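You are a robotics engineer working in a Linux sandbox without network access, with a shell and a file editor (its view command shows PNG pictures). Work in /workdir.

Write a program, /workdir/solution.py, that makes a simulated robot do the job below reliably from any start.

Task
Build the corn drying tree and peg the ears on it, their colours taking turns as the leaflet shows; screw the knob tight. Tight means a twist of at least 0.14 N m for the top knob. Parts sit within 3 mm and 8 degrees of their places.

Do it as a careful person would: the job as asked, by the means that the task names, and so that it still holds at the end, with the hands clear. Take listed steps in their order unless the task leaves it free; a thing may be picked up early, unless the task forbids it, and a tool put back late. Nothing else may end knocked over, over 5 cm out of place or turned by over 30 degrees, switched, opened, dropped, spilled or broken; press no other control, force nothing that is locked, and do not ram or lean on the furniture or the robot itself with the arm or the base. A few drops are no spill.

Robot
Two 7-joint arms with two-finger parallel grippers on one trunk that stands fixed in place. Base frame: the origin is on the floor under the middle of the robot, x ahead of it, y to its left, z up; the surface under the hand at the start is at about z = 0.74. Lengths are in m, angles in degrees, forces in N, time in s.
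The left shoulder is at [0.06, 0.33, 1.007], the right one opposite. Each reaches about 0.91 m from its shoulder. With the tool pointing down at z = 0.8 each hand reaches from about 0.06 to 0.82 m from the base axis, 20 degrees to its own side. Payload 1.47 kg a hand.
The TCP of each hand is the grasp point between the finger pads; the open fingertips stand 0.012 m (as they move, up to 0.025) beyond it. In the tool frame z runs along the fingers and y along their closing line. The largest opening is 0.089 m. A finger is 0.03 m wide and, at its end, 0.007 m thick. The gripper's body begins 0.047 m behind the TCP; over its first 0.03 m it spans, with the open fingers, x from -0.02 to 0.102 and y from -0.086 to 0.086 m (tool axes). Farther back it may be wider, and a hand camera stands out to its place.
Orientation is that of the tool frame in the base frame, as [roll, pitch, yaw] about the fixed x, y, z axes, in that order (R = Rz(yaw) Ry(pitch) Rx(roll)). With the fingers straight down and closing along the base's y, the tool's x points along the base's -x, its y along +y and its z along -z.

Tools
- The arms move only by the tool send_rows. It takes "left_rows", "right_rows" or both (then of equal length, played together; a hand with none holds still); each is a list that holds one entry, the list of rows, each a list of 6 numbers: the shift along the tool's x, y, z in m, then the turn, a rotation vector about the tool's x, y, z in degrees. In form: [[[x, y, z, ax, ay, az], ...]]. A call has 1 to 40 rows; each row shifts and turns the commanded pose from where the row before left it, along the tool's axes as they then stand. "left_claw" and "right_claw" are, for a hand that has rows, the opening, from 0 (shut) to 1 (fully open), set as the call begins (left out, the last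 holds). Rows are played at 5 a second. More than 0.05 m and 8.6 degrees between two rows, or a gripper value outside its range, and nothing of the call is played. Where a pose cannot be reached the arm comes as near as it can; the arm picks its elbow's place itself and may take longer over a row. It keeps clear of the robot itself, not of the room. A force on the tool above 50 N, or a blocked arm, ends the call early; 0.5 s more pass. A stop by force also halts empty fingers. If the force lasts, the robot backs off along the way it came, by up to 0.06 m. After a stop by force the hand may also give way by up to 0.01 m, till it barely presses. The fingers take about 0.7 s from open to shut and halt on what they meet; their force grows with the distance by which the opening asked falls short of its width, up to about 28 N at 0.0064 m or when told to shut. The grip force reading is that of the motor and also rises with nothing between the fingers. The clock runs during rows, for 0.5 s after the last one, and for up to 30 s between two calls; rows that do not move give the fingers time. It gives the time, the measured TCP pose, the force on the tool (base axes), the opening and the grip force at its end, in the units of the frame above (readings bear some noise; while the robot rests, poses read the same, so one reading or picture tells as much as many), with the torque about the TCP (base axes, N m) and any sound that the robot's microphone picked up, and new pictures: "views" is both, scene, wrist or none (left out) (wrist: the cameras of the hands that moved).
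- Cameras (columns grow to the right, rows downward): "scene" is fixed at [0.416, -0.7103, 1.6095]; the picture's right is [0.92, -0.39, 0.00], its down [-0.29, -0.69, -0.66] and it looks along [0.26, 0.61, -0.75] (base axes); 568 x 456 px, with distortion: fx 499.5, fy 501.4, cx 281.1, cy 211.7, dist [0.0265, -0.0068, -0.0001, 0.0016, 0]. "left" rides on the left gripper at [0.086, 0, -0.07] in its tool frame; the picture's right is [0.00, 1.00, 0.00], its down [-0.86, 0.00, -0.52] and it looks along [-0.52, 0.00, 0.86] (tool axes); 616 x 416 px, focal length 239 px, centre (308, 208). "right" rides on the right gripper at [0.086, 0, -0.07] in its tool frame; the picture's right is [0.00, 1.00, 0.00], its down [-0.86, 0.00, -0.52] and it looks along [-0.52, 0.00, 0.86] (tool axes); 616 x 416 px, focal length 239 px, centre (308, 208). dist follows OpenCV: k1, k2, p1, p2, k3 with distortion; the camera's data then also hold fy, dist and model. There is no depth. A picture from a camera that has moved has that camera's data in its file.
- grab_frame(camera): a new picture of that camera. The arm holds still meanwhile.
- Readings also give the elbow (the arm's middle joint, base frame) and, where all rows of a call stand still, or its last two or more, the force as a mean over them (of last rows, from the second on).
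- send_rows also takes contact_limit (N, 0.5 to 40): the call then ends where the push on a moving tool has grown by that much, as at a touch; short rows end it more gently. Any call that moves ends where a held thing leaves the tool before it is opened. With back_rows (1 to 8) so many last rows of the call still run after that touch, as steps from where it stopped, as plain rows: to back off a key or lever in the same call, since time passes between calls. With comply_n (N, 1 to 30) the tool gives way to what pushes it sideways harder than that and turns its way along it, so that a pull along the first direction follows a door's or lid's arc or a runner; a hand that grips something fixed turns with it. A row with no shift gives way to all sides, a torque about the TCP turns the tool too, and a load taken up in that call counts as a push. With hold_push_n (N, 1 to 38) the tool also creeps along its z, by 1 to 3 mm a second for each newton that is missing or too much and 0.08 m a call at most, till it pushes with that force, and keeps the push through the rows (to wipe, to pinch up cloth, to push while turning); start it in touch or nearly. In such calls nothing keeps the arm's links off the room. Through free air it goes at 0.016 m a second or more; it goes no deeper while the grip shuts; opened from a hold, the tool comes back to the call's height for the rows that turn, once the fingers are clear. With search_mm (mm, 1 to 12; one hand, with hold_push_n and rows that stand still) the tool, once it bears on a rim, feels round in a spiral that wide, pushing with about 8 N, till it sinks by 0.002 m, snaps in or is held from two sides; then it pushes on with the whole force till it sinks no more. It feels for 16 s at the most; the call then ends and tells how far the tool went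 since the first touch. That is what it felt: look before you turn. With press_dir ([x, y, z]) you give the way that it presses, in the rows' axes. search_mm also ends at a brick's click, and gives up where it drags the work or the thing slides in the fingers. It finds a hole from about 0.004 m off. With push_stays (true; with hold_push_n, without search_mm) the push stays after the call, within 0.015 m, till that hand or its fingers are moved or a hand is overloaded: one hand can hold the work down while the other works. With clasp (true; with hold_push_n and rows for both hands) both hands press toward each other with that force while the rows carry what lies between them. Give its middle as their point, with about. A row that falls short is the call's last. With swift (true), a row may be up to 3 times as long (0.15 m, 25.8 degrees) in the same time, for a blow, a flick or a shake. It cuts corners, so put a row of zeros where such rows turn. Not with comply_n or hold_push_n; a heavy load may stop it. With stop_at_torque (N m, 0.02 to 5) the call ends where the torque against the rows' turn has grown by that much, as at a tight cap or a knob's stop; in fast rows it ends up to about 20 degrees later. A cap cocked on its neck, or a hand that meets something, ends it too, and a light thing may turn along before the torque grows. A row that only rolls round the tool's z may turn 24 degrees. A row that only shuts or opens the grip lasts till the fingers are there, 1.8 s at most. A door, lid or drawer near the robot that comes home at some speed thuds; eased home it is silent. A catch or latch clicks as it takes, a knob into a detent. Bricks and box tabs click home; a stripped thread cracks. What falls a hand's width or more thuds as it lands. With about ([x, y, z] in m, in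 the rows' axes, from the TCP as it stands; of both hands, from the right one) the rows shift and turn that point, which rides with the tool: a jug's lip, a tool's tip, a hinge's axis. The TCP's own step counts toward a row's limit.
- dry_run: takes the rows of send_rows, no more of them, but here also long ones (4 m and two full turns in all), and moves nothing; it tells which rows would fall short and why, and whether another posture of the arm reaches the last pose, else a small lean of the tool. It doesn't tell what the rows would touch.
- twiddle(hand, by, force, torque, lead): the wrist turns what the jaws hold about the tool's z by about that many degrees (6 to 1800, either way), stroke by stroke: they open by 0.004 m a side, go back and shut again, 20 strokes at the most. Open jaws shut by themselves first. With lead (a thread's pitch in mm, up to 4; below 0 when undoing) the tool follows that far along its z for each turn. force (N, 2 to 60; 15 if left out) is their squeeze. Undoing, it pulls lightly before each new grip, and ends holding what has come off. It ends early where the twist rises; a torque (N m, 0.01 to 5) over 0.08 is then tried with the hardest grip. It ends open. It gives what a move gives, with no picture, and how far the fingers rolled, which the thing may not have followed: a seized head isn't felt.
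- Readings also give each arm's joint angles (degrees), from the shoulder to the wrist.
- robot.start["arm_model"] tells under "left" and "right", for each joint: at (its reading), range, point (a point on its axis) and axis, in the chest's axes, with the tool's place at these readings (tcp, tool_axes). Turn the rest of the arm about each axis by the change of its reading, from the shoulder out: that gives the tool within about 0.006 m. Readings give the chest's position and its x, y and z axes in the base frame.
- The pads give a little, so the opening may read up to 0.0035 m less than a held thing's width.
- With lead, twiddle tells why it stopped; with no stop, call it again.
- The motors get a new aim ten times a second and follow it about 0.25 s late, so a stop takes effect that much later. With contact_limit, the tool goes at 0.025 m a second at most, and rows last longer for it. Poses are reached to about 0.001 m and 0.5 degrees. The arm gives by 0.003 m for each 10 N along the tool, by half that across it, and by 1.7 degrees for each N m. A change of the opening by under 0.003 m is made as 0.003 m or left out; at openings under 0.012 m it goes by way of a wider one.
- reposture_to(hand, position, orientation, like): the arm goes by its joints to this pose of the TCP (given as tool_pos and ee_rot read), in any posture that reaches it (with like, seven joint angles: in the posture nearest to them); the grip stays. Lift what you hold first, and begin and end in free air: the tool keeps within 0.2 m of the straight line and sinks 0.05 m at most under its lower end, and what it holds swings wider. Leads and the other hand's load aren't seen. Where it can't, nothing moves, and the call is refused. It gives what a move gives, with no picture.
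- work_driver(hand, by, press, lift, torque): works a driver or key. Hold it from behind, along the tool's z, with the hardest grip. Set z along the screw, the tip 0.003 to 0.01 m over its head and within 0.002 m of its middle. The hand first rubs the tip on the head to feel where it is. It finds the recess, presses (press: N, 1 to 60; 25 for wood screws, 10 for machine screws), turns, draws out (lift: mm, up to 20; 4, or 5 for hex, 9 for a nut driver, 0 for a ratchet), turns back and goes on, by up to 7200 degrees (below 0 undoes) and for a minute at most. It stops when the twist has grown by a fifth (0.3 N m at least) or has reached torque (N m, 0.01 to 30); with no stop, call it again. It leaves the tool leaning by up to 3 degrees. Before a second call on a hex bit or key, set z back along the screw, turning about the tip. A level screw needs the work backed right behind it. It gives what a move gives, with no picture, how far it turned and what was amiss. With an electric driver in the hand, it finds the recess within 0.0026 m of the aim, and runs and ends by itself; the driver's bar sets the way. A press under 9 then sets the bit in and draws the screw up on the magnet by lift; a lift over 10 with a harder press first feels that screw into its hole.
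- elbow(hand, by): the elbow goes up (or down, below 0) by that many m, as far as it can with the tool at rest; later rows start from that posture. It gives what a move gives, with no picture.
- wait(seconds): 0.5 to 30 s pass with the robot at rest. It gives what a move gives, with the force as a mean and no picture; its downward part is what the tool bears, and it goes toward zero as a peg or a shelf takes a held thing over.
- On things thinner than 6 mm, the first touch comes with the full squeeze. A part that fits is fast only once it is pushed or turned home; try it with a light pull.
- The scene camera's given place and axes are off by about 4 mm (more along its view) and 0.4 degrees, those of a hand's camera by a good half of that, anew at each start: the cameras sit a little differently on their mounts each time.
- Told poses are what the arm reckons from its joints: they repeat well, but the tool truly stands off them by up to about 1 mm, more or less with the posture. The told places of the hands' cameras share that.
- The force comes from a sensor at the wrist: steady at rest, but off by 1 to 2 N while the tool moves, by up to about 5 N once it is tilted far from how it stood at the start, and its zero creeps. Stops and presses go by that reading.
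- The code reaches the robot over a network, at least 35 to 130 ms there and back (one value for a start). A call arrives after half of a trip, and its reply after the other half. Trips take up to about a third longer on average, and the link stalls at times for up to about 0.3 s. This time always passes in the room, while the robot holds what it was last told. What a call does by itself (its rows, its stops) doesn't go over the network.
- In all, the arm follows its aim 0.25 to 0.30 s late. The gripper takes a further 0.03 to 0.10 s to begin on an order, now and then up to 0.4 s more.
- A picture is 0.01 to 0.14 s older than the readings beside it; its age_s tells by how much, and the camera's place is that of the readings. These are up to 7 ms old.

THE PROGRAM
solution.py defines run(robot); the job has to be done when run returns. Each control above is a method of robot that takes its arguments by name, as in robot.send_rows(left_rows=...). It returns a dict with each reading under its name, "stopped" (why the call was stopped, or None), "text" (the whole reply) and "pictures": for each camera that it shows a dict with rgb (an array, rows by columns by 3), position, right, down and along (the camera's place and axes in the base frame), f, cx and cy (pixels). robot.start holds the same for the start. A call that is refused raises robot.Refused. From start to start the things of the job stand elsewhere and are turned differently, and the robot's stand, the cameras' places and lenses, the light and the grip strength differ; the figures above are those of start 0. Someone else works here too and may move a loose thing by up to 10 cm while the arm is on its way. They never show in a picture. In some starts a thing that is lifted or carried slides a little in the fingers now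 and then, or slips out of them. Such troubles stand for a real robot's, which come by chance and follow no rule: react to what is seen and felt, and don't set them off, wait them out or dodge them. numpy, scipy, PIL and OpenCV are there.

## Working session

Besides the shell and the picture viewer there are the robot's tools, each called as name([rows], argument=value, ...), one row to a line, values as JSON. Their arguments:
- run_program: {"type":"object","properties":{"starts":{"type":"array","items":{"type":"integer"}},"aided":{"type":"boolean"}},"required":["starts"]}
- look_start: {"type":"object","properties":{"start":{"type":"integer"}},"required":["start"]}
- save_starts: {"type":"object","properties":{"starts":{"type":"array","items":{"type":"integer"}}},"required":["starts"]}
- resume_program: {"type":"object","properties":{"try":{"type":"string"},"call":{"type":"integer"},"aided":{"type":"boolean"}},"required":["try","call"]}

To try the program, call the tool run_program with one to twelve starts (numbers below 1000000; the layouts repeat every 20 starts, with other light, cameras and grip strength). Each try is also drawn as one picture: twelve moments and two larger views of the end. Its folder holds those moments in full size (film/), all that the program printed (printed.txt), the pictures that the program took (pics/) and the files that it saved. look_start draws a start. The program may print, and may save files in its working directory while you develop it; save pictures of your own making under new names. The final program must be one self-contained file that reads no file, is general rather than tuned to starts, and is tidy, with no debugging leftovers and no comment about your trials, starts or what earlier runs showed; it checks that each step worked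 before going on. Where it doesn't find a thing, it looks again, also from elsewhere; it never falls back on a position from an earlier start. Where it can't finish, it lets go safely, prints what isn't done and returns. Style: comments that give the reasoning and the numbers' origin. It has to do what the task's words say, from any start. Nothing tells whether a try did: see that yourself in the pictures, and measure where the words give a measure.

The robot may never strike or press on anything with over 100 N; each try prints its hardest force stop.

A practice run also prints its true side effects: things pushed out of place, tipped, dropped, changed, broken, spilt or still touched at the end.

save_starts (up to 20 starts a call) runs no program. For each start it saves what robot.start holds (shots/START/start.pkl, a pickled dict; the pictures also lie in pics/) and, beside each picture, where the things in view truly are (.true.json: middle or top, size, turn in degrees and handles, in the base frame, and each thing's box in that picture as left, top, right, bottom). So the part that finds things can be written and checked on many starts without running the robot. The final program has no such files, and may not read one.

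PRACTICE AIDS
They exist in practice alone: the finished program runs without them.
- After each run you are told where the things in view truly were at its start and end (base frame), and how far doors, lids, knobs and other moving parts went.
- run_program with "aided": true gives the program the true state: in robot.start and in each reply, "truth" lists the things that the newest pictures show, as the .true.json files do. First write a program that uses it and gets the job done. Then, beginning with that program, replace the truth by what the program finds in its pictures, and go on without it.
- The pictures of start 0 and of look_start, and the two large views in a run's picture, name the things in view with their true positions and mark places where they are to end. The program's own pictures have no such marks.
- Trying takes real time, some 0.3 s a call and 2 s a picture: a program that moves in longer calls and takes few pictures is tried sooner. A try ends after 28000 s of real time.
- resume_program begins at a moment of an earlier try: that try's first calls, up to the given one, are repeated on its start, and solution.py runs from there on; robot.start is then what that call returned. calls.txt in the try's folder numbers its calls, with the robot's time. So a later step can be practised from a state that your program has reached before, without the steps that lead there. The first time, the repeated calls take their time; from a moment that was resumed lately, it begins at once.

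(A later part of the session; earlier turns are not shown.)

```bash
cd /workdir && ls -la && ls runs && ls -la runs/006* | head -40
```

```text
total 72
drwxr-xr-x  9 agent agent  4096 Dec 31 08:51 .
drwxr-xr-x 22 root  root   4096 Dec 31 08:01 ..
drwxr-xr-x  2 agent agent  4096 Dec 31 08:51 dev
drwxr-xr-x  2 agent agent  4096 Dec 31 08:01 pics
drwxr-xr-x 10 agent agent  4096 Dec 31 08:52 runs
drwxr-xr-x 22 agent agent  4096 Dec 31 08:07 shots
-rw-r--r--  1 agent agent 28348 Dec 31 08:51 solution.py
drwxr-xr-x  2 agent agent  4096 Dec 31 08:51 src
drwxr-xr-x  3 agent agent  4096 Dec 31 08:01 start0
-rw-r--r--  1 agent agent   923 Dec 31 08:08 summ.py
drwxr-xr-x  2 agent agent  4096 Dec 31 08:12 v
002_start0
003_start0
004_start0
005_start0
006_start23
006_start27
006_start29
006_start36
runs/006_start23:
total 1236
drwxr-xr-x  4 agent agent    4096 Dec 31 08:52 .
drwxr-xr-x 10 agent agent    4096 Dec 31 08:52 ..
-rw-r--r--  1 agent agent     250 Jan  1  1970 calls.txt
drwxr-xr-x  2 agent agent    4096 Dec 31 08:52 film
-rw-r--r--  1 agent agent 1172142 Jan  1  1970 film.png
-rw-r--r--  1 agent agent   29994 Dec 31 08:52 log.pkl
drwxr-xr-x  2 agent agent    4096 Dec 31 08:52 pics
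-rw-r--r--  1 agent agent     327 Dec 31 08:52 printed.txt
-rw-r--r--  1 agent agent   28348 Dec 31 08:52 solution.py
-rw-r--r--  1 agent agent    1959 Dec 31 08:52 trace.txt

runs/006_start27:
total 1296
drwxr-xr-x  4 agent agent    4096 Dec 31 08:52 .
drwxr-xr-x 10 agent agent    4096 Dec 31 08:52 ..
-rw-r--r--  1 agent agent     250 Jan  1  1970 calls.txt
drwxr-xr-x  2 agent agent    4096 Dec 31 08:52 film
-rw-r--r--  1 agent agent 1233086 Jan  1  1970 film.png
-rw-r--r--  1 agent agent   29994 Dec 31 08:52 log.pkl
drwxr-xr-x  2 agent agent    4096 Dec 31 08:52 pics
-rw-r--r--  1 agent agent     334 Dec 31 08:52 printed.txt
-rw-r--r--  1 agent agent   28348 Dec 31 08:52 solution.py
-rw-r--r--  1 agent agent    1969 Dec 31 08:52 trace.txt

runs/006_start29:
total 1336
drwxr-xr-x  4 agent agent    4096 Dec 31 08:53 .
drwxr-xr-x 10 agent agent    4096 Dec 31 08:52 ..
-rw-r--r--  1 agent agent     428 Jan  1  1970 calls.txt
drwxr-xr-x  2 agent agent    4096 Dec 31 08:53 film
-rw-r--r--  1 agent agent 1279913 Jan  1  1970 film.png
-rw-r--r--  1 agent agent   27278 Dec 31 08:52 log.pkl
drwxr-xr-x  2 agent agent    4096 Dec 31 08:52 pics
-rw-r--r--  1 agent agent    1647 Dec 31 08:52 printed.txt
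-rw-r--r--  1 agent agent   28348 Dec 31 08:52 solution.py
-rw-r--r--  1 agent agent    3584 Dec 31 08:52 trace.txt

runs/006_start36:
```

```bash
cd /workdir && cat src/10_head.py src/20_view.py
```

```text
"""Builds the corn drying tree and pegs the ears on it, in the leaflet's order.

Leaflet: foot, short spacer, large wheel, 4 yellow and 4 red ears in turn, long
spacer, small wheel, washer, knob, 3 purple and 3 cream ears in turn.

The right hand stacks the parts on the rod, the left hand pegs the ears. Things
are found by laying their known outlines over the hand cameras' pictures. Each is
looked at again just before it is taken, in the fingers, and after it is let go.
Lengths are in m and angles in degrees, in the base frame unless said otherwise.
"""
import itertools
from dataclasses import dataclass, field, replace

import cv2
import numpy as np
from scipy import ndimage
from scipy.spatial.transform import Rotation

MM = 0.001
UP = np.array([0.0, 0.0, 1.0])

# ---------------------------------------------------------------------------
# The kit. Sizes are measured from calibrated hand camera pictures.
# ---------------------------------------------------------------------------
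TABLE = 0.74                    # from the robot's description
TRAY = 4 * MM                   # a tray's floor over the table
# Turned shapes as (height, radius) in mm. A wheel's entry is its hub.
PROFILES = {kind: np.array(points) * MM for kind, points in {
    "ear": [(0, 11.8), (3, 13.3), (8, 14.6), (14, 15.1), (22, 15.25), (32, 14.9),
            (42, 13.8), (50, 12.2), (57, 9.8), (63.5, 6.2)],
    "short spacer": [(0, 13), (20, 13)],
    "long spacer": [(0, 13), (60, 13)],
    "washer": [(0, 11.9), (10, 11.9)],
    "knob": [(0, 10), (7, 14.6), (20.5, 14.6), (25, 10)],
    "large wheel": [(0, 16), (26, 16)],
    "small wheel": [(0, 16), (26, 16)],
    "foot": [(0, 85), (8, 85)],
    "rod": [(17, 3.9), (171, 3.9), (174, 2.6)],
    "peg": [(0, 3), (16, 3), (20, 1.2)],
}.items()}
WHEELS = {"large wheel": (8, 98 * MM), "small wheel": (6, 58 * MM)}  # pegs, their circle
PAD_HEIGHT, PAD_RADIUS, SPOKE_HALF_WIDTH = 8 * MM, 11 * MM, 3.6 * MM
# Each part's underside over the table once stacked: the foot rises to 17 mm at
# the rod, and the parts' heights add up from there.
SEATS = {"short spacer": 17 * MM, "large wheel": 37 * MM, "long spacer": 63 * MM,
         "small wheel": 123 * MM, "washer": 149 * MM, "knob": 159 * MM}
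ROD_TOP = TABLE + 174 * MM
EAR_COLOURS = {"large wheel": ("yellow", "red"), "small wheel": ("purple", "cream")}

# ---------------------------------------------------------------------------
# The hand, in the tool frame (from the robot's description and its pictures).
# ---------------------------------------------------------------------------
FULL_OPENING = 0.0888
CAMERA_PLACE = np.array([0.0858, 0.0, -0.0707])
CAMERA_AXES = np.array([[0, 1, 0], [-0.856, 0, -0.517], [-0.517, 0, 0.856]]).T


class Trouble(Exception):
    """A step did not work out; it may be tried again after a fresh look."""


def unit(vector):
    return vector / np.maximum(np.linalg.norm(vector, axis=-1, keepdims=True), 1e-12)


def level(angle):
    """Level unit vector(s) at the given angle(s) from the base's x."""
    angle = np.radians(angle)
    return np.stack([np.cos(angle), np.sin(angle), np.zeros_like(angle)], axis=-1)


def bearing(vector):
    return float(np.degrees(np.arctan2(vector[1], vector[0])))


def wrap(angle, period=360.0):
    return (angle + period / 2) % period - period / 2


def turn(rotation_vector):
    return Rotation.from_rotvec(rotation_vector, degrees=True).as_matrix()


def at_height(point, z):
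    return np.array([point[0], point[1], z])


def apart(a, b):
    """Distance seen from above."""
    return float(np.hypot(a[0] - b[0], a[1] - b[1]))


def tool_axes(heading, tilt):
    """Tool frame with a level closing line. The camera stands out toward `heading`;
    a positive `tilt` points the fingers that way and brings the camera over them."""
    return turn([0, 0, heading]) @ turn([0, -tilt, 0]) @ np.diag([1.0, -1.0, -1.0])


def finger_advance(opening):
    """The fingers swing on 55 mm links, so they stand farther out as they close."""
    sideways = 35.5 * MM - (FULL_OPENING - opening) / 2
    return np.sqrt((55 * MM) ** 2 - sideways ** 2) - 42 * MM


def finger_drop(tilt):
    """Lowest finger corner under the TCP: tips 25 mm beyond it, 30 mm wide."""
    tilt = np.radians(tilt)
    return 25 * MM * np.cos(tilt) + 15 * MM * abs(np.sin(tilt))


def hand_boxes(opening):
    """The hand as boxes [box, low or high, xyz]; the first two are the fingers."""
    y, z = opening / 2 / MM, finger_advance(opening) / MM
    paired = [((-15.5, y, z - 30), (15.5, y + 9, z + 12)),      # finger
              ((-19, y - 1, -55), (19, y + 14, z - 29)),        # its pivot
              ((-8, y + 14, -55), (8, y + 24, z - 33)),         # outer link, as steps
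              ((-8, y + 24, -60), (8, y + 35, z - 40)),
              ((-8, y + 35, -80), (8, y + 50, z - 47))]
    boxes = []
    for low, high in paired:
        boxes += [(low, high), ((low[0], -high[1], low[2]), (high[0], -low[1], high[2]))]
    boxes += [((-28, -54, -150), (28, 54, -46)),                # housing
              ((-62, -20, -135), (-28, 20, -72)),               # box on its back
              ((70, -18, -102), (113, 18, -56)),                # camera
              ((28, -8, -150), (80, 8, -88)),                   # camera strut
              ((-50, -50, -260), (50, 50, -150))]               # wrist
    return np.array(boxes) * MM


@dataclass(eq=False)
class Thing:
    """A part and its pose: `base` is the middle of its underside, `axis` its own up."""
    kind: str
    base: np.ndarray
    axis: np.ndarray = field(default_factory=UP.copy)
    yaw: float = 0.0            # bearing of a wheel's first spoke
    colour: str = ""            # of an ear
    score: float = 0.0          # how well the pictures bear it out, 0 to 1

    @property
    def name(self):
        return f"{self.colour} {self.kind}".strip()

    @property
    def height(self):
        return PROFILES[self.kind][-1, 0]

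    @property
    def radius(self):
        return PROFILES[self.kind][:, 1].max()

    @property
    def middle(self):
        return self.base + self.axis * self.height / 2

    @property
    def lean(self):
        return float(np.degrees(np.arccos(np.clip(self.axis[2], -1, 1))))

    def spokes(self):
        """A wheel's spoke directions."""
        count = WHEELS[self.kind][0]
        flat = level(self.yaw + np.arange(count) * 360 / count)
        return unit(flat - np.outer(flat @ self.axis, self.axis))

    def pads(self):
        """Where ears stand on a wheel."""
        return self.base + PAD_HEIGHT * self.axis + WHEELS[self.kind][1] * self.spokes()

    def moved(self, shift, rotation=np.eye(3), about=None):
        about = self.base if about is None else about
        return replace(self, base=about + shift + rotation @ (self.base - about),
                       axis=rotation @ self.axis, yaw=bearing(rotation @ level(self.yaw)))

    def spheres(self):
        """Rows of (x, y, z, radius) that fill the thing, for keeping the hand clear."""
        heights, radii = PROFILES[self.kind].T
        first = min(heights[0] + 0.6 * radii[0], self.height / 2)
        last = max(self.height - 0.6 * radii[-1], self.height / 2)
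        along = np.linspace(first, last, 2 + int((last - first) / (7 * MM)))
        rows = [np.c_[self.base + np.outer(along, self.axis), np.interp(along, heights, radii)]]
        if self.kind in WHEELS:
            for rise, radius in ((-6 * MM, PAD_RADIUS), (9 * MM, 4 * MM), (16 * MM, 4 * MM)):
                pads = self.pads() + rise * self.axis
                rows.append(np.c_[pads, np.full(len(pads), radius)])
        return np.vstack(rows)


# ---------------------------------------------------------------------------
# Pictures and outlines
# ---------------------------------------------------------------------------
class View:
    """One hand camera picture. `mount` is the camera's offset from its given place
    (shift and rotation vector in the tool frame), shared by all its pictures."""

    def __init__(self, picture, opening, mount):
        axes = np.array([picture["right"], picture["down"], picture["along"]]).T
        self.tool_axes = Rotation.from_matrix(axes @ CAMERA_AXES.T).as_matrix()
        self.tool_place = np.array(picture["position"]) - self.tool_axes @ CAMERA_PLACE
        self.opening, self.mount, self.focal = opening, mount, picture["f"]
        self.centre = np.array([picture["cx"], picture["cy"]]) - 0.5  # to pixel middles
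        # Logarithms make steps alike in light and shade; the 16 keeps grain in the
        # dark from counting. Hue counts double: it parts things better than light.
        rgb = cv2.GaussianBlur(np.asarray(picture["rgb"], np.float32), (0, 0), 0.7)
        red, green, blue = np.moveaxis(np.log(rgb + 16), 2, 0)
        self.tones = np.dstack([(red + green) / 2, 2 * (red - green), 1.5 * (green - blue)])
        self.clear = self._beside_hand()

    def pose(self):
        return (self.tool_place + self.tool_axes @ (CAMERA_PLACE + self.mount[:3]),
                self.tool_axes @ turn(self.mount[3:]) @ CAMERA_AXES)

    @property
    def eye(self):
        return self.pose()[0]

    def project(self, points):
        eye, axes = self.pose()
        local = (points - eye) @ axes
        return self.centre + self.focal * local[..., :2] / np.maximum(local[..., 2:], 5 * MM)

    def from_tool(self, points):
        return self.tool_place + points @ self.tool_axes.T

    def _blank(self, mask, points, margin):
        hull = cv2.convexHull(self.project(points).round().astype(np.int32))
        cv2.fillConvexPoly(mask, hull, 0)
        cv2.polylines(mask, [hull], True, 0, 2 * margin)

    def _beside_hand(self):
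        mask = np.zeros(self.tones.shape[:2], np.float32)
        mask[3:-3, 3:-3] = 1
        for low, high in hand_boxes(self.opening)[:11]:     # fingers, links, housing
            corners = np.array(list(itertools.product(*zip(low, high))))
            corners[:, 2] = np.maximum(corners[:, 2], -70 * MM)  # the rest is out of sight
            self._blank(mask, self.from_tool(corners), 2)
        return mask

    def clear_of(self, things):
        """1 where neither the hand nor one of the things is in the picture."""
        mask = self.clear.copy()
        for thing in things:
            self._blank(mask, contour(thing, self.eye, 32), 2)
        return mask


def sample(image, pixels):
    """Image values at pixel places of any shape; 0 outside the image."""
    flat = np.clip(pixels, -1e4, 1e4).astype(np.float32).reshape(-1, 2)
    padded = np.zeros((len(flat) // 256 + 1, 256, 2), np.float32)   # remap wants a 2-D map
    padded.reshape(-1, 2)[:len(flat)] = flat
    values = cv2.remap(image, padded, None, cv2.INTER_LINEAR)
    channels = image.shape[2:]
    return values.reshape(-1, *channels)[:len(flat)].reshape(*pixels.shape[:-1], *channels)


def contour(thing, eye, count):
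    """Evenly spread points on a turned shape that form its outline from `eye`."""
    heights, radii = PROFILES[thing.kind].T
    sight = eye - thing.base
    eye_height = sight @ thing.axis
    toward = sight - eye_height * thing.axis + [1e-7, 0, 0]
    eye_radius = np.linalg.norm(toward)
    toward /= eye_radius
    # On each cone of the profile the line of sight grazes at one angle round the
    # axis; between two cones the outline runs along their common rim.
    slopes = np.diff(radii) / np.diff(heights)
    grazing = (radii[:-1] + slopes * (eye_height - heights[:-1])) / eye_radius
    angles = np.r_[0.0 if eye_height > heights[0] else np.pi,
                   np.arccos(np.clip(grazing, -1, 1)),
                   np.pi if eye_height > heights[-1] else 0.0]
    arcs = np.linspace(angles[:-1], angles[1:], 17, axis=1).ravel()
    rims = np.repeat(np.arange(len(heights)), 17)
    on_outline = np.flatnonzero((arcs > 1e-6) & (arcs < np.pi - 1e-6))
    keep = slice(on_outline[0] - 1, on_outline[-1] + 2)
    arcs, rims = np.r_[arcs[keep], -arcs[keep][::-1]], np.r_[rims[keep], rims[keep][::-1]]
    points = (thing.base + np.outer(heights[rims], thing.axis)
              + np.outer(radii[rims] * np.cos(arcs), toward)
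              + np.outer(radii[rims] * np.sin(arcs), np.cross(thing.axis, toward)))
    run = np.r_[0, np.cumsum(np.linalg.norm(np.diff(unit(points - eye), axis=0), axis=1))]
    wanted = (np.arange(count) + 0.5) / count * run[-1]
    return np.column_stack([np.interp(wanted, run, column) for column in points.T])


def closed(points):
    """A closed line as rows of (point, direction)."""
    return np.stack([points, unit(np.roll(points, -1, 0) - np.roll(points, 1, 0))], axis=1)


def straight(start, end, count):
    points = np.linspace(start, end, count)
    return np.stack([points, np.broadcast_to(unit(points[-1] - points[0]), points.shape)], axis=1)


def circle(centre, axis, radius, count):
    first = unit(np.cross(axis, [0.3, 0.9, 0.1]))
    angles = np.arange(count) * 2 * np.pi / count
    return closed(centre + radius * (np.outer(np.cos(angles), first)
                                     + np.outer(np.sin(angles), np.cross(axis, first))))


def wheel_edges(wheel):
    """Edges of the upper faces of a wheel's spokes and pads."""
    reach = WHEELS[wheel.kind][1]
    pad = circle(np.array([reach, 0, PAD_HEIGHT]), UP, PAD_RADIUS, 20)
    pieces = [pad[pad[:, 0, 0] > reach - 0.85 * PAD_RADIUS]]
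    for y in (-SPOKE_HALF_WIDTH, SPOKE_HALF_WIDTH):
        pieces.append(straight([20 * MM, y, PAD_HEIGHT], [reach - 13 * MM, y, PAD_HEIGHT],
                               round((reach - 33 * MM) / (4 * MM))))
    arm = np.vstack(pieces)
    spokes = wheel.spokes()
    frames = np.stack([spokes, np.cross(wheel.axis, spokes),
                       np.broadcast_to(wheel.axis, spokes.shape)], axis=1)
    edges = (arm[None] @ frames[:, None]).reshape(-1, 2, 3)
    edges[:, 0] += wheel.base
    return edges


def finger_edges(view):
    """The fingers' straight outline edges (measured in mm with the jaws open)."""
    pieces = []
    for side in (1, -1):
        for start, end, count in (((11, 0, 10.4), (-11, 0, 10.4), 14),       # pad's end
                                  ((-14.3, 0, 6), (-14.3, 0, -22), 20),      # pad's far side
                                  ((15, 2.5, 10.5), (15, 6, 10.5), 8),       # tip
                                  ((15, 7.75, 7), (15, 7.75, -4), 12),       # back, thin part
                                  ((15, 8.7, -10), (15, 8.7, -26), 16)):     # back, thick part
            ends = np.array([start, end]) * MM + [0, view.opening / 2, finger_advance(view.opening)]
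            pieces.append(straight(*view.from_tool(ends * [1, side, 1]), count))
    return np.vstack(pieces)


def edges_of(thing, view):
    """The edges by which a thing is placed exactly."""
    if thing.kind in WHEELS:
        return wheel_edges(thing)
    if thing.kind == "foot":
        return np.vstack([closed(contour(thing, view.eye, 120)),
                          closed(contour(replace(thing, kind="rod"), view.eye, 60))])
    top = circle(thing.base + thing.height * thing.axis, thing.axis,
                 PROFILES[thing.kind][-1, 1], 20)
    return np.vstack([closed(contour(thing, view.eye, 72)), top])


def to_pixels(view, edges):
    """Pixel places and unit normals of edge points."""
    pixels = view.project(edges[..., 0, :])
    along = unit(view.project(edges[..., 0, :] + 0.1 * MM * edges[..., 1, :]) - pixels)
    return pixels, along[..., ::-1] * [1, -1]


def nearest_steps(view, pixels, normals, reach):
    """Offset (pixels) and height of the clearest tone step along each normal."""
    offsets = np.arange(-reach - 1.5, reach + 1.51, 0.5)
    tones = sample(view.tones, pixels[:, None] + normals[:, None] * offsets[:, None])
    steps, offsets = np.linalg.norm(tones[:, 4:] - tones[:, :-4], axis=2), offsets[3:-3]
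    before, here, after = steps[:, :-2], steps[:, 1:-1], steps[:, 2:]
    peaks = here * (here >= before) * (here > after)
    best = np.argmax(peaks * np.exp(-0.5 * (offsets / reach) ** 2), axis=1)
    before, here, after, peak = (values[np.arange(len(best)), best]
                                 for values in (before, here, after, peaks))
    between = 0.25 * (before - after) / np.minimum(before - 2 * here + after, -1e-6)
    return offsets[best] + np.clip(between, -0.25, 0.25), peak


def refine(sightings, spread, reaches):
    """Finds the small changes that lay model edges on the pictures' tone steps.

    `sightings(change)` lists (view, edges, mask); `spread` is each change's likely
    size; `reaches` are the search ranges in pixels, coarse to fine. Returns the
    change and the share of the visible edge points that then lie on a step."""
    spread = np.asarray(spread, float)
    scaled = np.zeros(len(spread))

    def places(values):
        return np.vstack([view.project(edges[:, 0]) for view, edges, _ in sightings(values * spread)])

    for reach in reaches:
        found = []
        for view, edges, mask in sightings(scaled * spread):
            pixels, normals = to_pixels(view, edges)
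            found.append((pixels, normals, *nearest_steps(view, pixels, normals, reach),
                          sample(mask, pixels) > 0.99))
        pixels, normals, offsets, steps, visible = (np.concatenate(part) for part in zip(*found))
        slopes = np.column_stack([((places(scaled + nudge) - pixels) * normals).sum(1) / 0.01
                                  for nudge in np.eye(len(spread)) * 0.01])
        trust = visible * np.clip(steps / 0.12 - 0.25, 0, 1)    # grain makes steps of 0.03
        update = np.zeros(len(spread))
        for _ in range(5):      # reweighted least squares, so that stray steps lose their say
            weights = trust / (1 + ((offsets - slopes @ update) / (0.3 * reach)) ** 2)
            update = np.linalg.solve(slopes.T * weights @ slopes + np.eye(len(spread)),
                                     slopes.T * weights @ offsets - scaled)
        scaled = scaled + update
    on_step = (trust > 0.25) & (np.abs(offsets - slopes @ update) < 1.0)
    return scaled * spread, on_step.sum() / max(visible.sum(), 30)
```

```bash
cd /workdir && cat src/40_arm.py dev/hook.py dev/e5.py dev/mont.py
```

```text
# ---------------------------------------------------------------------------
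# Arms
# ---------------------------------------------------------------------------
# Link lengths from robot.start["arm_model"]: shoulder to elbow, elbow to wrist,
# and the wrist's distance from the tool's axis and behind the TCP.
UPPER_ARM, FOREARM, WRIST_ASIDE, WRIST_BEHIND = 0.2977, 0.3512, 0.076, 0.247
STILL = [0.0] * 6


class Arm:
    """One arm with its hand and camera. Poses are (place, heading, tilt)."""

    def __init__(self, robot, side):
        self.robot, self.side = robot, side
        self.sign = 1 if side == "left" else -1
        self.shoulder = (np.array(robot.start["chest position"])
                         + robot.start["arm_model"][side]["point"][0])
        self.mount = np.zeros(6)
        self.bias = np.zeros(3)     # from the told TCP to the one that the pictures go by
        self.view = None
        self._read(robot.start)
        self.aim, self.aim_axes = self.place, self.axes

    def _read(self, reply):
        told = np.array(reply[f"{self.side}_tool_pos"])
        self.reply = reply
        self.axes = Rotation.from_euler("xyz", reply[f"{self.side}_ee_rot"], degrees=True).as_matrix()
        self.force = np.array(reply[f"{self.side}_force"])
        self.torque = np.array(reply[f"{self.side}_torque"])
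        self.opening = reply[f"{self.side}_gripper_width"]
        self.joints = np.array(reply[f"{self.side}_joint angles"])
        if self.side in reply["pictures"]:
            self.view = View(reply["pictures"][self.side], self.opening, self.mount)
            self.bias = self.view.tool_place - told
        self.place = told + self.bias
        self.tilt = float(np.degrees(np.arctan2(self.axes[2, 0], -self.axes[2, 2])))
        # The last joint tells which full turn the heading is in, so that later
        # turns go the way round on which that joint has room.
        rough = self.outward(self.place) + self.sign * self.joints[6]
        self.heading = rough + wrap(bearing(self.axes[:, 1]) + 90 - rough)

    def outward(self, place):
        return bearing(place - self.shoulder)

    def posture(self, place, heading, tilt):
        """With the elbow up: the wrist's distance from the shoulder, its bend, and
        the last joint's turn from its middle."""
        axes = tool_axes(heading, tilt)
        fingers = axes[:, 2]
        forearm = level(self.outward(place))
        for _ in range(4):
            aside = unit(forearm - (forearm @ fingers) * fingers)
            wrist = place - WRIST_BEHIND * fingers - WRIST_ASIDE * aside - self.shoulder
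            span = np.linalg.norm(wrist)
            cosine = (span ** 2 + FOREARM ** 2 - UPPER_ARM ** 2) / (2 * span * FOREARM)
            # The forearm's roll axis lies 0.222 rad under the line from elbow to wrist.
            pitch = np.arcsin(wrist[2] / span) - np.arccos(min(cosine, 1.0)) - 0.222
            forearm = np.cos(pitch) * level(bearing(wrist)) + np.sin(pitch) * UP
        return (span, np.degrees(np.arccos(np.clip(forearm @ fingers, -1, 1))),
                bearing(aside @ axes))

    def reaches(self, place, heading, tilt):
        """The arm stretches to 0.649 m, the last joint turns 175 degrees either way,
        and a wrist that passes through straight may come out flipped."""
        span, bend, roll = self.posture(place, heading, tilt)
        return 0.17 < span < 0.636 and bend > 20 and abs(roll) < 150

    def play(self, rows, opening=None, look=False, **options):
        """Plays rows; returns whether they ran to their end."""
        stopped = None
        for first in range(0, len(rows), 40):
            batch = [[float(value) for value in row] for row in rows[first:first + 40]]
            call = {f"{self.side}_rows": [batch], **options}
            if opening is not None:
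                call[f"{self.side}_claw"] = float(np.clip(opening / FULL_OPENING, 0, 1))
            if look and first + 40 >= len(rows):
                call["views"] = "wrist"
            self._read(self.robot.send_rows(**call))
            for row in batch:
                self.aim = self.aim + self.aim_axes @ row[:3]
                self.aim_axes = self.aim_axes @ turn(row[3:])
            stopped = self.reply["stopped"]
            if stopped:
                break
        # Rows count from the commanded pose, which the tool misses by some 0.4 mm
        # at random. So the reckoned aim is only eased toward the reading, unless
        # the robot has set it anew at a stop.
        miss = Rotation.from_matrix(self.axes @ self.aim_axes.T).as_rotvec(degrees=True)
        short = np.linalg.norm(self.place - self.aim) > 4 * MM or np.linalg.norm(miss) > 2.5
        share = 1.0 if stopped or short else 0.3
        self.aim = self.aim + share * (self.place - self.aim)
        self.aim_axes = turn(share * miss) @ self.aim_axes
        return not (stopped or short)

    def rows_through(self, poses, step):
        """Straight legs through the poses, with a pause at each corner so that the
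        lagging arm doesn't cut it."""
        rows, place, axes = [], self.aim, self.aim_axes
        start = np.r_[place, self.heading, self.tilt]
        for pose in poses:
            end = np.r_[pose]
            count = 1 + int(max(np.linalg.norm((end - start)[:3]) / step,
                                np.linalg.norm((end - start)[3:]) / 7.8))
            if rows and count > 1:
                rows.append(STILL)
            for values in np.linspace(start, end, count + 1)[1:]:
                next_axes = tool_axes(*values[3:])
                rows.append([*(values[:3] - place) @ axes,
                             *Rotation.from_matrix(axes.T @ next_axes).as_rotvec(degrees=True)])
                place, axes = values[:3], next_axes
            start = end
        return rows

    def move(self, *poses, step=0.04, **options):
        if not self.play(self.rows_through(poses, step) + [STILL], **options):
            raise Trouble(f"the {self.side} hand did not get there: "
                          f"{self.reply['stopped'] or 'it fell short'}")

    def feel_to(self, place, heading, tilt, limit, **options):
        """Goes slowly and stops at a push of `limit` N; returns whether it got there."""
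        return self.play(self.rows_through([(place, heading, tilt)], 5 * MM),
                         contact_limit=limit, **options)

    def set_opening(self, opening, look=False):
        self.play([STILL], opening, look)

    def command(self, control, **arguments):
        """One of the robot's own routines, after which rows count from where it ended."""
        self._read(getattr(self.robot, control)(hand=self.side, **arguments))
        self.aim, self.aim_axes = self.place, self.axes




# ---- dev logging ----
import pickle as _pk, sys as _sys, time as _tm
np.set_printoptions(precision=4, suppress=True, linewidth=200)
_LOG = []; _TR = open('trace.txt', 'w'); _T0 = _tm.time()
_read0 = Arm._read
def _who():
    f = _sys._getframe(2); n = []
    while f:
        if f.f_code.co_filename.endswith('solution.py') and f.f_code.co_name not in ('run', 'play', '<lambda>', '_read1'): n.append(f.f_code.co_name)
        f = f.f_back
    return '/'.join(n[::-1][-4:])
def _read1(s, reply):
    _read0(s, reply); who = _who(); pic = reply['pictures'].get(s.side); tag = ''
    if pic is not None:
        tag = 'PIC%d' % len(_LOG); s.view.index = len(_LOG)
        _LOG.append(dict(side=s.side, who=who, pic={k: v for k, v in pic.items() if k != 'rgb'}, opening=s.opening, mount=s.mount, time=reply['time'], truth=reply.get('truth'), fits=[]))
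    extra = [l[:110] for l in reply['text'].split('\n') if not l.startswith(('time', 'left_', 'right_', 'chest', 'left joints', 'right joints'))]
    _TR.write(f"{reply['time']} {s.side[0]} {who} {(s.place*1000).round(1)} h{s.heading:.0f} t{s.tilt:.0f} w{s.opening*1000:.1f} F{s.force} Tz{s.torque[2]} q{s.joints.round().astype(int).tolist()} {tag} {' | '.join(extra)}\n"); _TR.flush()
Arm._read = _read1
_print0 = print
def print(*a, **k):
    _print0(*a, **k); _print0('##', *a, file=_TR)
if 'settle' in globals():
    _settle0 = settle
    def settle(thing, views, *a, **k):
        r = _settle0(thing, views, *a, **k)
        if hasattr(views[-1], 'index'):
            _LOG[views[-1].index]['fits'].append((vars(thing).copy(), vars(r).copy()))
        _TR.write(f"      fit {_sys._getframe(1).f_code.co_name} {r.name} {(r.base*1000).round(1)} d{((r.base-thing.base)*1000).round(1)} ax{np.degrees(r.axis[:2]).round(1)} yaw{r.yaw:.1f} s{r.score:.2f} n{len(views)}\n")
        return r
_run0 = run
def run(robot):
    try: _run0(robot)
    finally:
        _pk.dump(_LOG, open('log.pkl', 'wb')); print('real', round(_tm.time() - _T0), 'cpu', round(_tm.process_time()), 'pics', len(_LOG)); _TR.flush()
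def run(robot):
    L,R=Arm(robot,'left'),Arm(robot,'right')
    foot=np.array([t for t in robot.start['truth'] if 'foot' in t['name']][0]['centre'])
    P=lambda *a:np.array(a)
    for p,h,t in [((0.52,0.22,1.02),-90,0),((0.66,0.30,1.02),0,15),((0.53,0.33,1.02),0,0)]:
        L.move((P(*p),h,t),look=True)
    L.move((P(0.36,0.36,1.03),0,0))
    for p,h,t in [((0.52,-0.22,1.02),90,0),((0.66,-0.30,1.02),0,15),((0.53,-0.05,1.02),0,0)]:
        R.move((P(*p),h,t),look=True)
    for A in (R,L):
        for dh in (-55*A.sign,55*A.sign):
            h=A.outward(foot)+dh
            for back in np.arange(0,0.3,0.01):
                p=at_height(foot,0.96)-back*level(A.outward(foot))
                if A.reaches(p,h,10):break
            A.move((p,h,10),look=True);print(A.side,back,np.round(A.posture(p,h,10),3),A.joints)
        if A is R and foot[1]<-0.17:
            h=A.heading
            A.move((at_height(foot,0.96),h,0),opening=0.04);A.feel_to(at_height(foot,0.885),h,0,3);A.play([STILL]*3);A.set_opening(0)
            for k in range(4):A.move((A.aim+[0,0,0.002],h,0));A.play([STILL]*3);print(A.force,A.opening,A.reply['truth'][0])
            A.move((A.aim+[-0.08,0.065,0],h,0),step=0.01,look=True);print(A.force,A.reply['truth'][0])
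            A.move((A.aim-[0,0,0.008],h,0),step=0.002);A.set_opening(FULL_OPENING);A.move((at_height(A.aim,0.97),h,0))
        A.move((P(0.36,0.36*A.sign,1.03),0,0))
import sys,glob
from PIL import Image,ImageDraw
def mont(files,out,cols=2,scale=1.0,crop=None,flip=False,labels=None):
    ims=[]
    for i,f in enumerate(files):
        im=Image.open(f).convert('RGB') if isinstance(f,str) else Image.fromarray(f)
        if crop: im=im.crop(crop)
        if flip: im=im.rotate(180)
        im=im.resize((int(im.width*scale),int(im.height*scale)),Image.BICUBIC)
        lab=labels[i] if labels else (f.split('/')[-1] if isinstance(f,str) else str(i))
        d=ImageDraw.Draw(im); d.rectangle((0,0,6*len(lab)+4,12),fill=(0,0,0)); d.text((2,0),lab,fill=(0,255,255))
        ims.append(im)
    w=max(i.width for i in ims);h=max(i.height for i in ims)
    M=Image.new('RGB',(w*cols,h*((len(ims)+cols-1)//cols)))
    for i,im in enumerate(ims):M.paste(im,((i%cols)*w,(i//cols)*h))
    M.save(out)
if __name__=='__main__':
    import argparse
    a=argparse.ArgumentParser();a.add_argument('dir');a.add_argument('names',nargs='+');a.add_argument('-c',type=int,default=2);a.add_argument('-s',type=float,default=1);a.add_argument('-k');a.add_argument('-f',action='store_true');a.add_argument('-o',default='v/m.png')
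    a=a.parse_args()
    fs=[f for n in a.names for f in sorted(glob.glob(f'{a.dir}/{n}*.png'))]
    mont(fs,a.o,a.c,a.s,tuple(map(int,a.k.split(','))) if a.k else None,a.f)
```

```bash
cd /workdir && ls runs/006_start23/pics; cat runs/006_start23/trace.txt; ls -la --time-style=full-iso runs/006_start*/log.pkl; python3 dev/mont.py runs/006_start23/pics '*left' '*right' -c 3 -s 1 -o v/a.png
```

```text
000_left.json
000_left.png
000_right.json
000_right.png
000_scene.json
000_scene.png
001_left.json
001_left.png
003_left.json
003_left.png
004_left.json
004_left.png
007_right.json
007_right.png
008_right.json
008_right.png
010_right.json
010_right.png
011_right.json
011_right.png
013_right.json
013_right.png
016_left.json
016_left.png
017_left.json
017_left.png
0.0 l __init__ [ 377.9  407.5 1091.5] h180 t0 w88.8 F[0. 0. 0.] Tz0.0 q[-49, -33, 25, 123, 14, 88, 152] PIC0 
0.0 r __init__ [463.5  22.  992.7] h180 t-0 w88.8 F[0. 0. 0.] Tz0.0 q[30, 12, 12, 98, -3, 70, -137] PIC1 
7.9 l move [ 518.8  219.1 1021.7] h-90 t-0 w88.8 F[-0.1  0.4  0.3] Tz0.0 q[-2, -1, 15, 109, 0, 72, -77] PIC2 
11.1 l move [ 659.9  299.1 1021.4] h-0 t15 w88.8 F[ 0.8 -0.1 -0.2] Tz0.0 q[-2, 13, 6, 97, -2, 56, 5] PIC3 
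12.7 l move [ 529.1  330.5 1020.6] h-0 t0 w88.8 F[-0.4  0.  -0.2] Tz0.0 q[-4, -2, 4, 110, 0, 71, 0] PIC4 
14.6 l move [ 359.8  360.3 1030.4] h-0 t0 w88.8 F[-0.2  0.2  0.3] Tz0.0 q[-8, -35, 2, 138, 1, 77, -7]  
17.8 r move [ 519.2 -220.5 1020.5] h90 t0 w88.8 F[-0.3  0.1 -0.2] Tz0.0 q[16, -2, -2, 110, 0, 71, -76] PIC5 
21.0 r move [ 659.5 -300.1 1019.7] h0 t15 w88.8 F[ 0.3  0.  -0.5] Tz-0.01 q[13, 13, -11, 97, 2, 55, 1] PIC6 
23.4 r move [ 529.8  -49.6 1019.6] h-0 t-0 w88.8 F[-0.5 -0.1  0.2] Tz-0.01 q[30, 14, 1, 91, 0, 76, 31] PIC7 
26.8 r move [501.8  69.3 960.4] h97 t10 w88.8 F[-0.6 -0.4  0. ] Tz-0.02 q[28, 21, 14, 93, 4, 61, -59] PIC8 
## right 0.0 [ 0.532 61.402 62.195] [ 27.5  21.   13.9  93.1   4.1  61.1 -58.6]
30.6 r move [502.1  69.1 959.3] h-13 t10 w88.8 F[-0.4 -0.4 -0.5] Tz0.0 q[47, 21, -2, 93, -9, 62, 62] PIC9 
## right 0.0 [  0.532  61.402 -62.195] [47.2 20.6 -2.4 93.  -9.  61.5 62. ]
33.9 r move [ 359.4 -359.9 1030.4] h-0 t0 w88.8 F[-0.1  0.2 -0.2] Tz0.0 q[29, -40, -26, 137, -16, 80, 12]  
37.1 l move [502.1  68.9 960. ] h-85 t10 w88.8 F[-0.4  0.3 -0.1] Tz0.02 q[16, 5, 12, 114, 9, 56, -63] PIC10 
## left 0.0 [  0.456  56.324 -63.612] [ 16.    4.9  11.7 114.1   9.1  55.9 -62.7]
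40.9 l move [502.2  69.2 960.5] h24 t10 w88.8 F[ 0.4 -0.3 -0.4] Tz0.01 q[23, 5, 11, 114, -11, 57, 64] PIC11 
## left 0.0 [ 0.456 56.324 63.612] [ 22.7   5.1  11.4 113.7 -11.4  56.8  64.3]
43.5 l move [ 359.7  359.8 1030.1] h0 t-0 w88.8 F[-0.2 -0.6  0.3] Tz0.0 q[11, -36, -13, 138, -8, 78, 2]  
## real 38 cpu 1 pics 12
-rw-r--r-- 1 agent agent 29994 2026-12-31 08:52:41.464121150 +0000 runs/006_start23/log.pkl
-rw-r--r-- 1 agent agent 29994 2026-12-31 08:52:43.717369356 +0000 runs/006_start27/log.pkl
-rw-r--r-- 1 agent agent 27278 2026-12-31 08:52:50.057945248 +0000 runs/006_start29/log.pkl
-rw-r--r-- 1 agent agent 29994 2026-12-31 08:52:41.465891320 +0000 runs/006_start36/log.pkl
```

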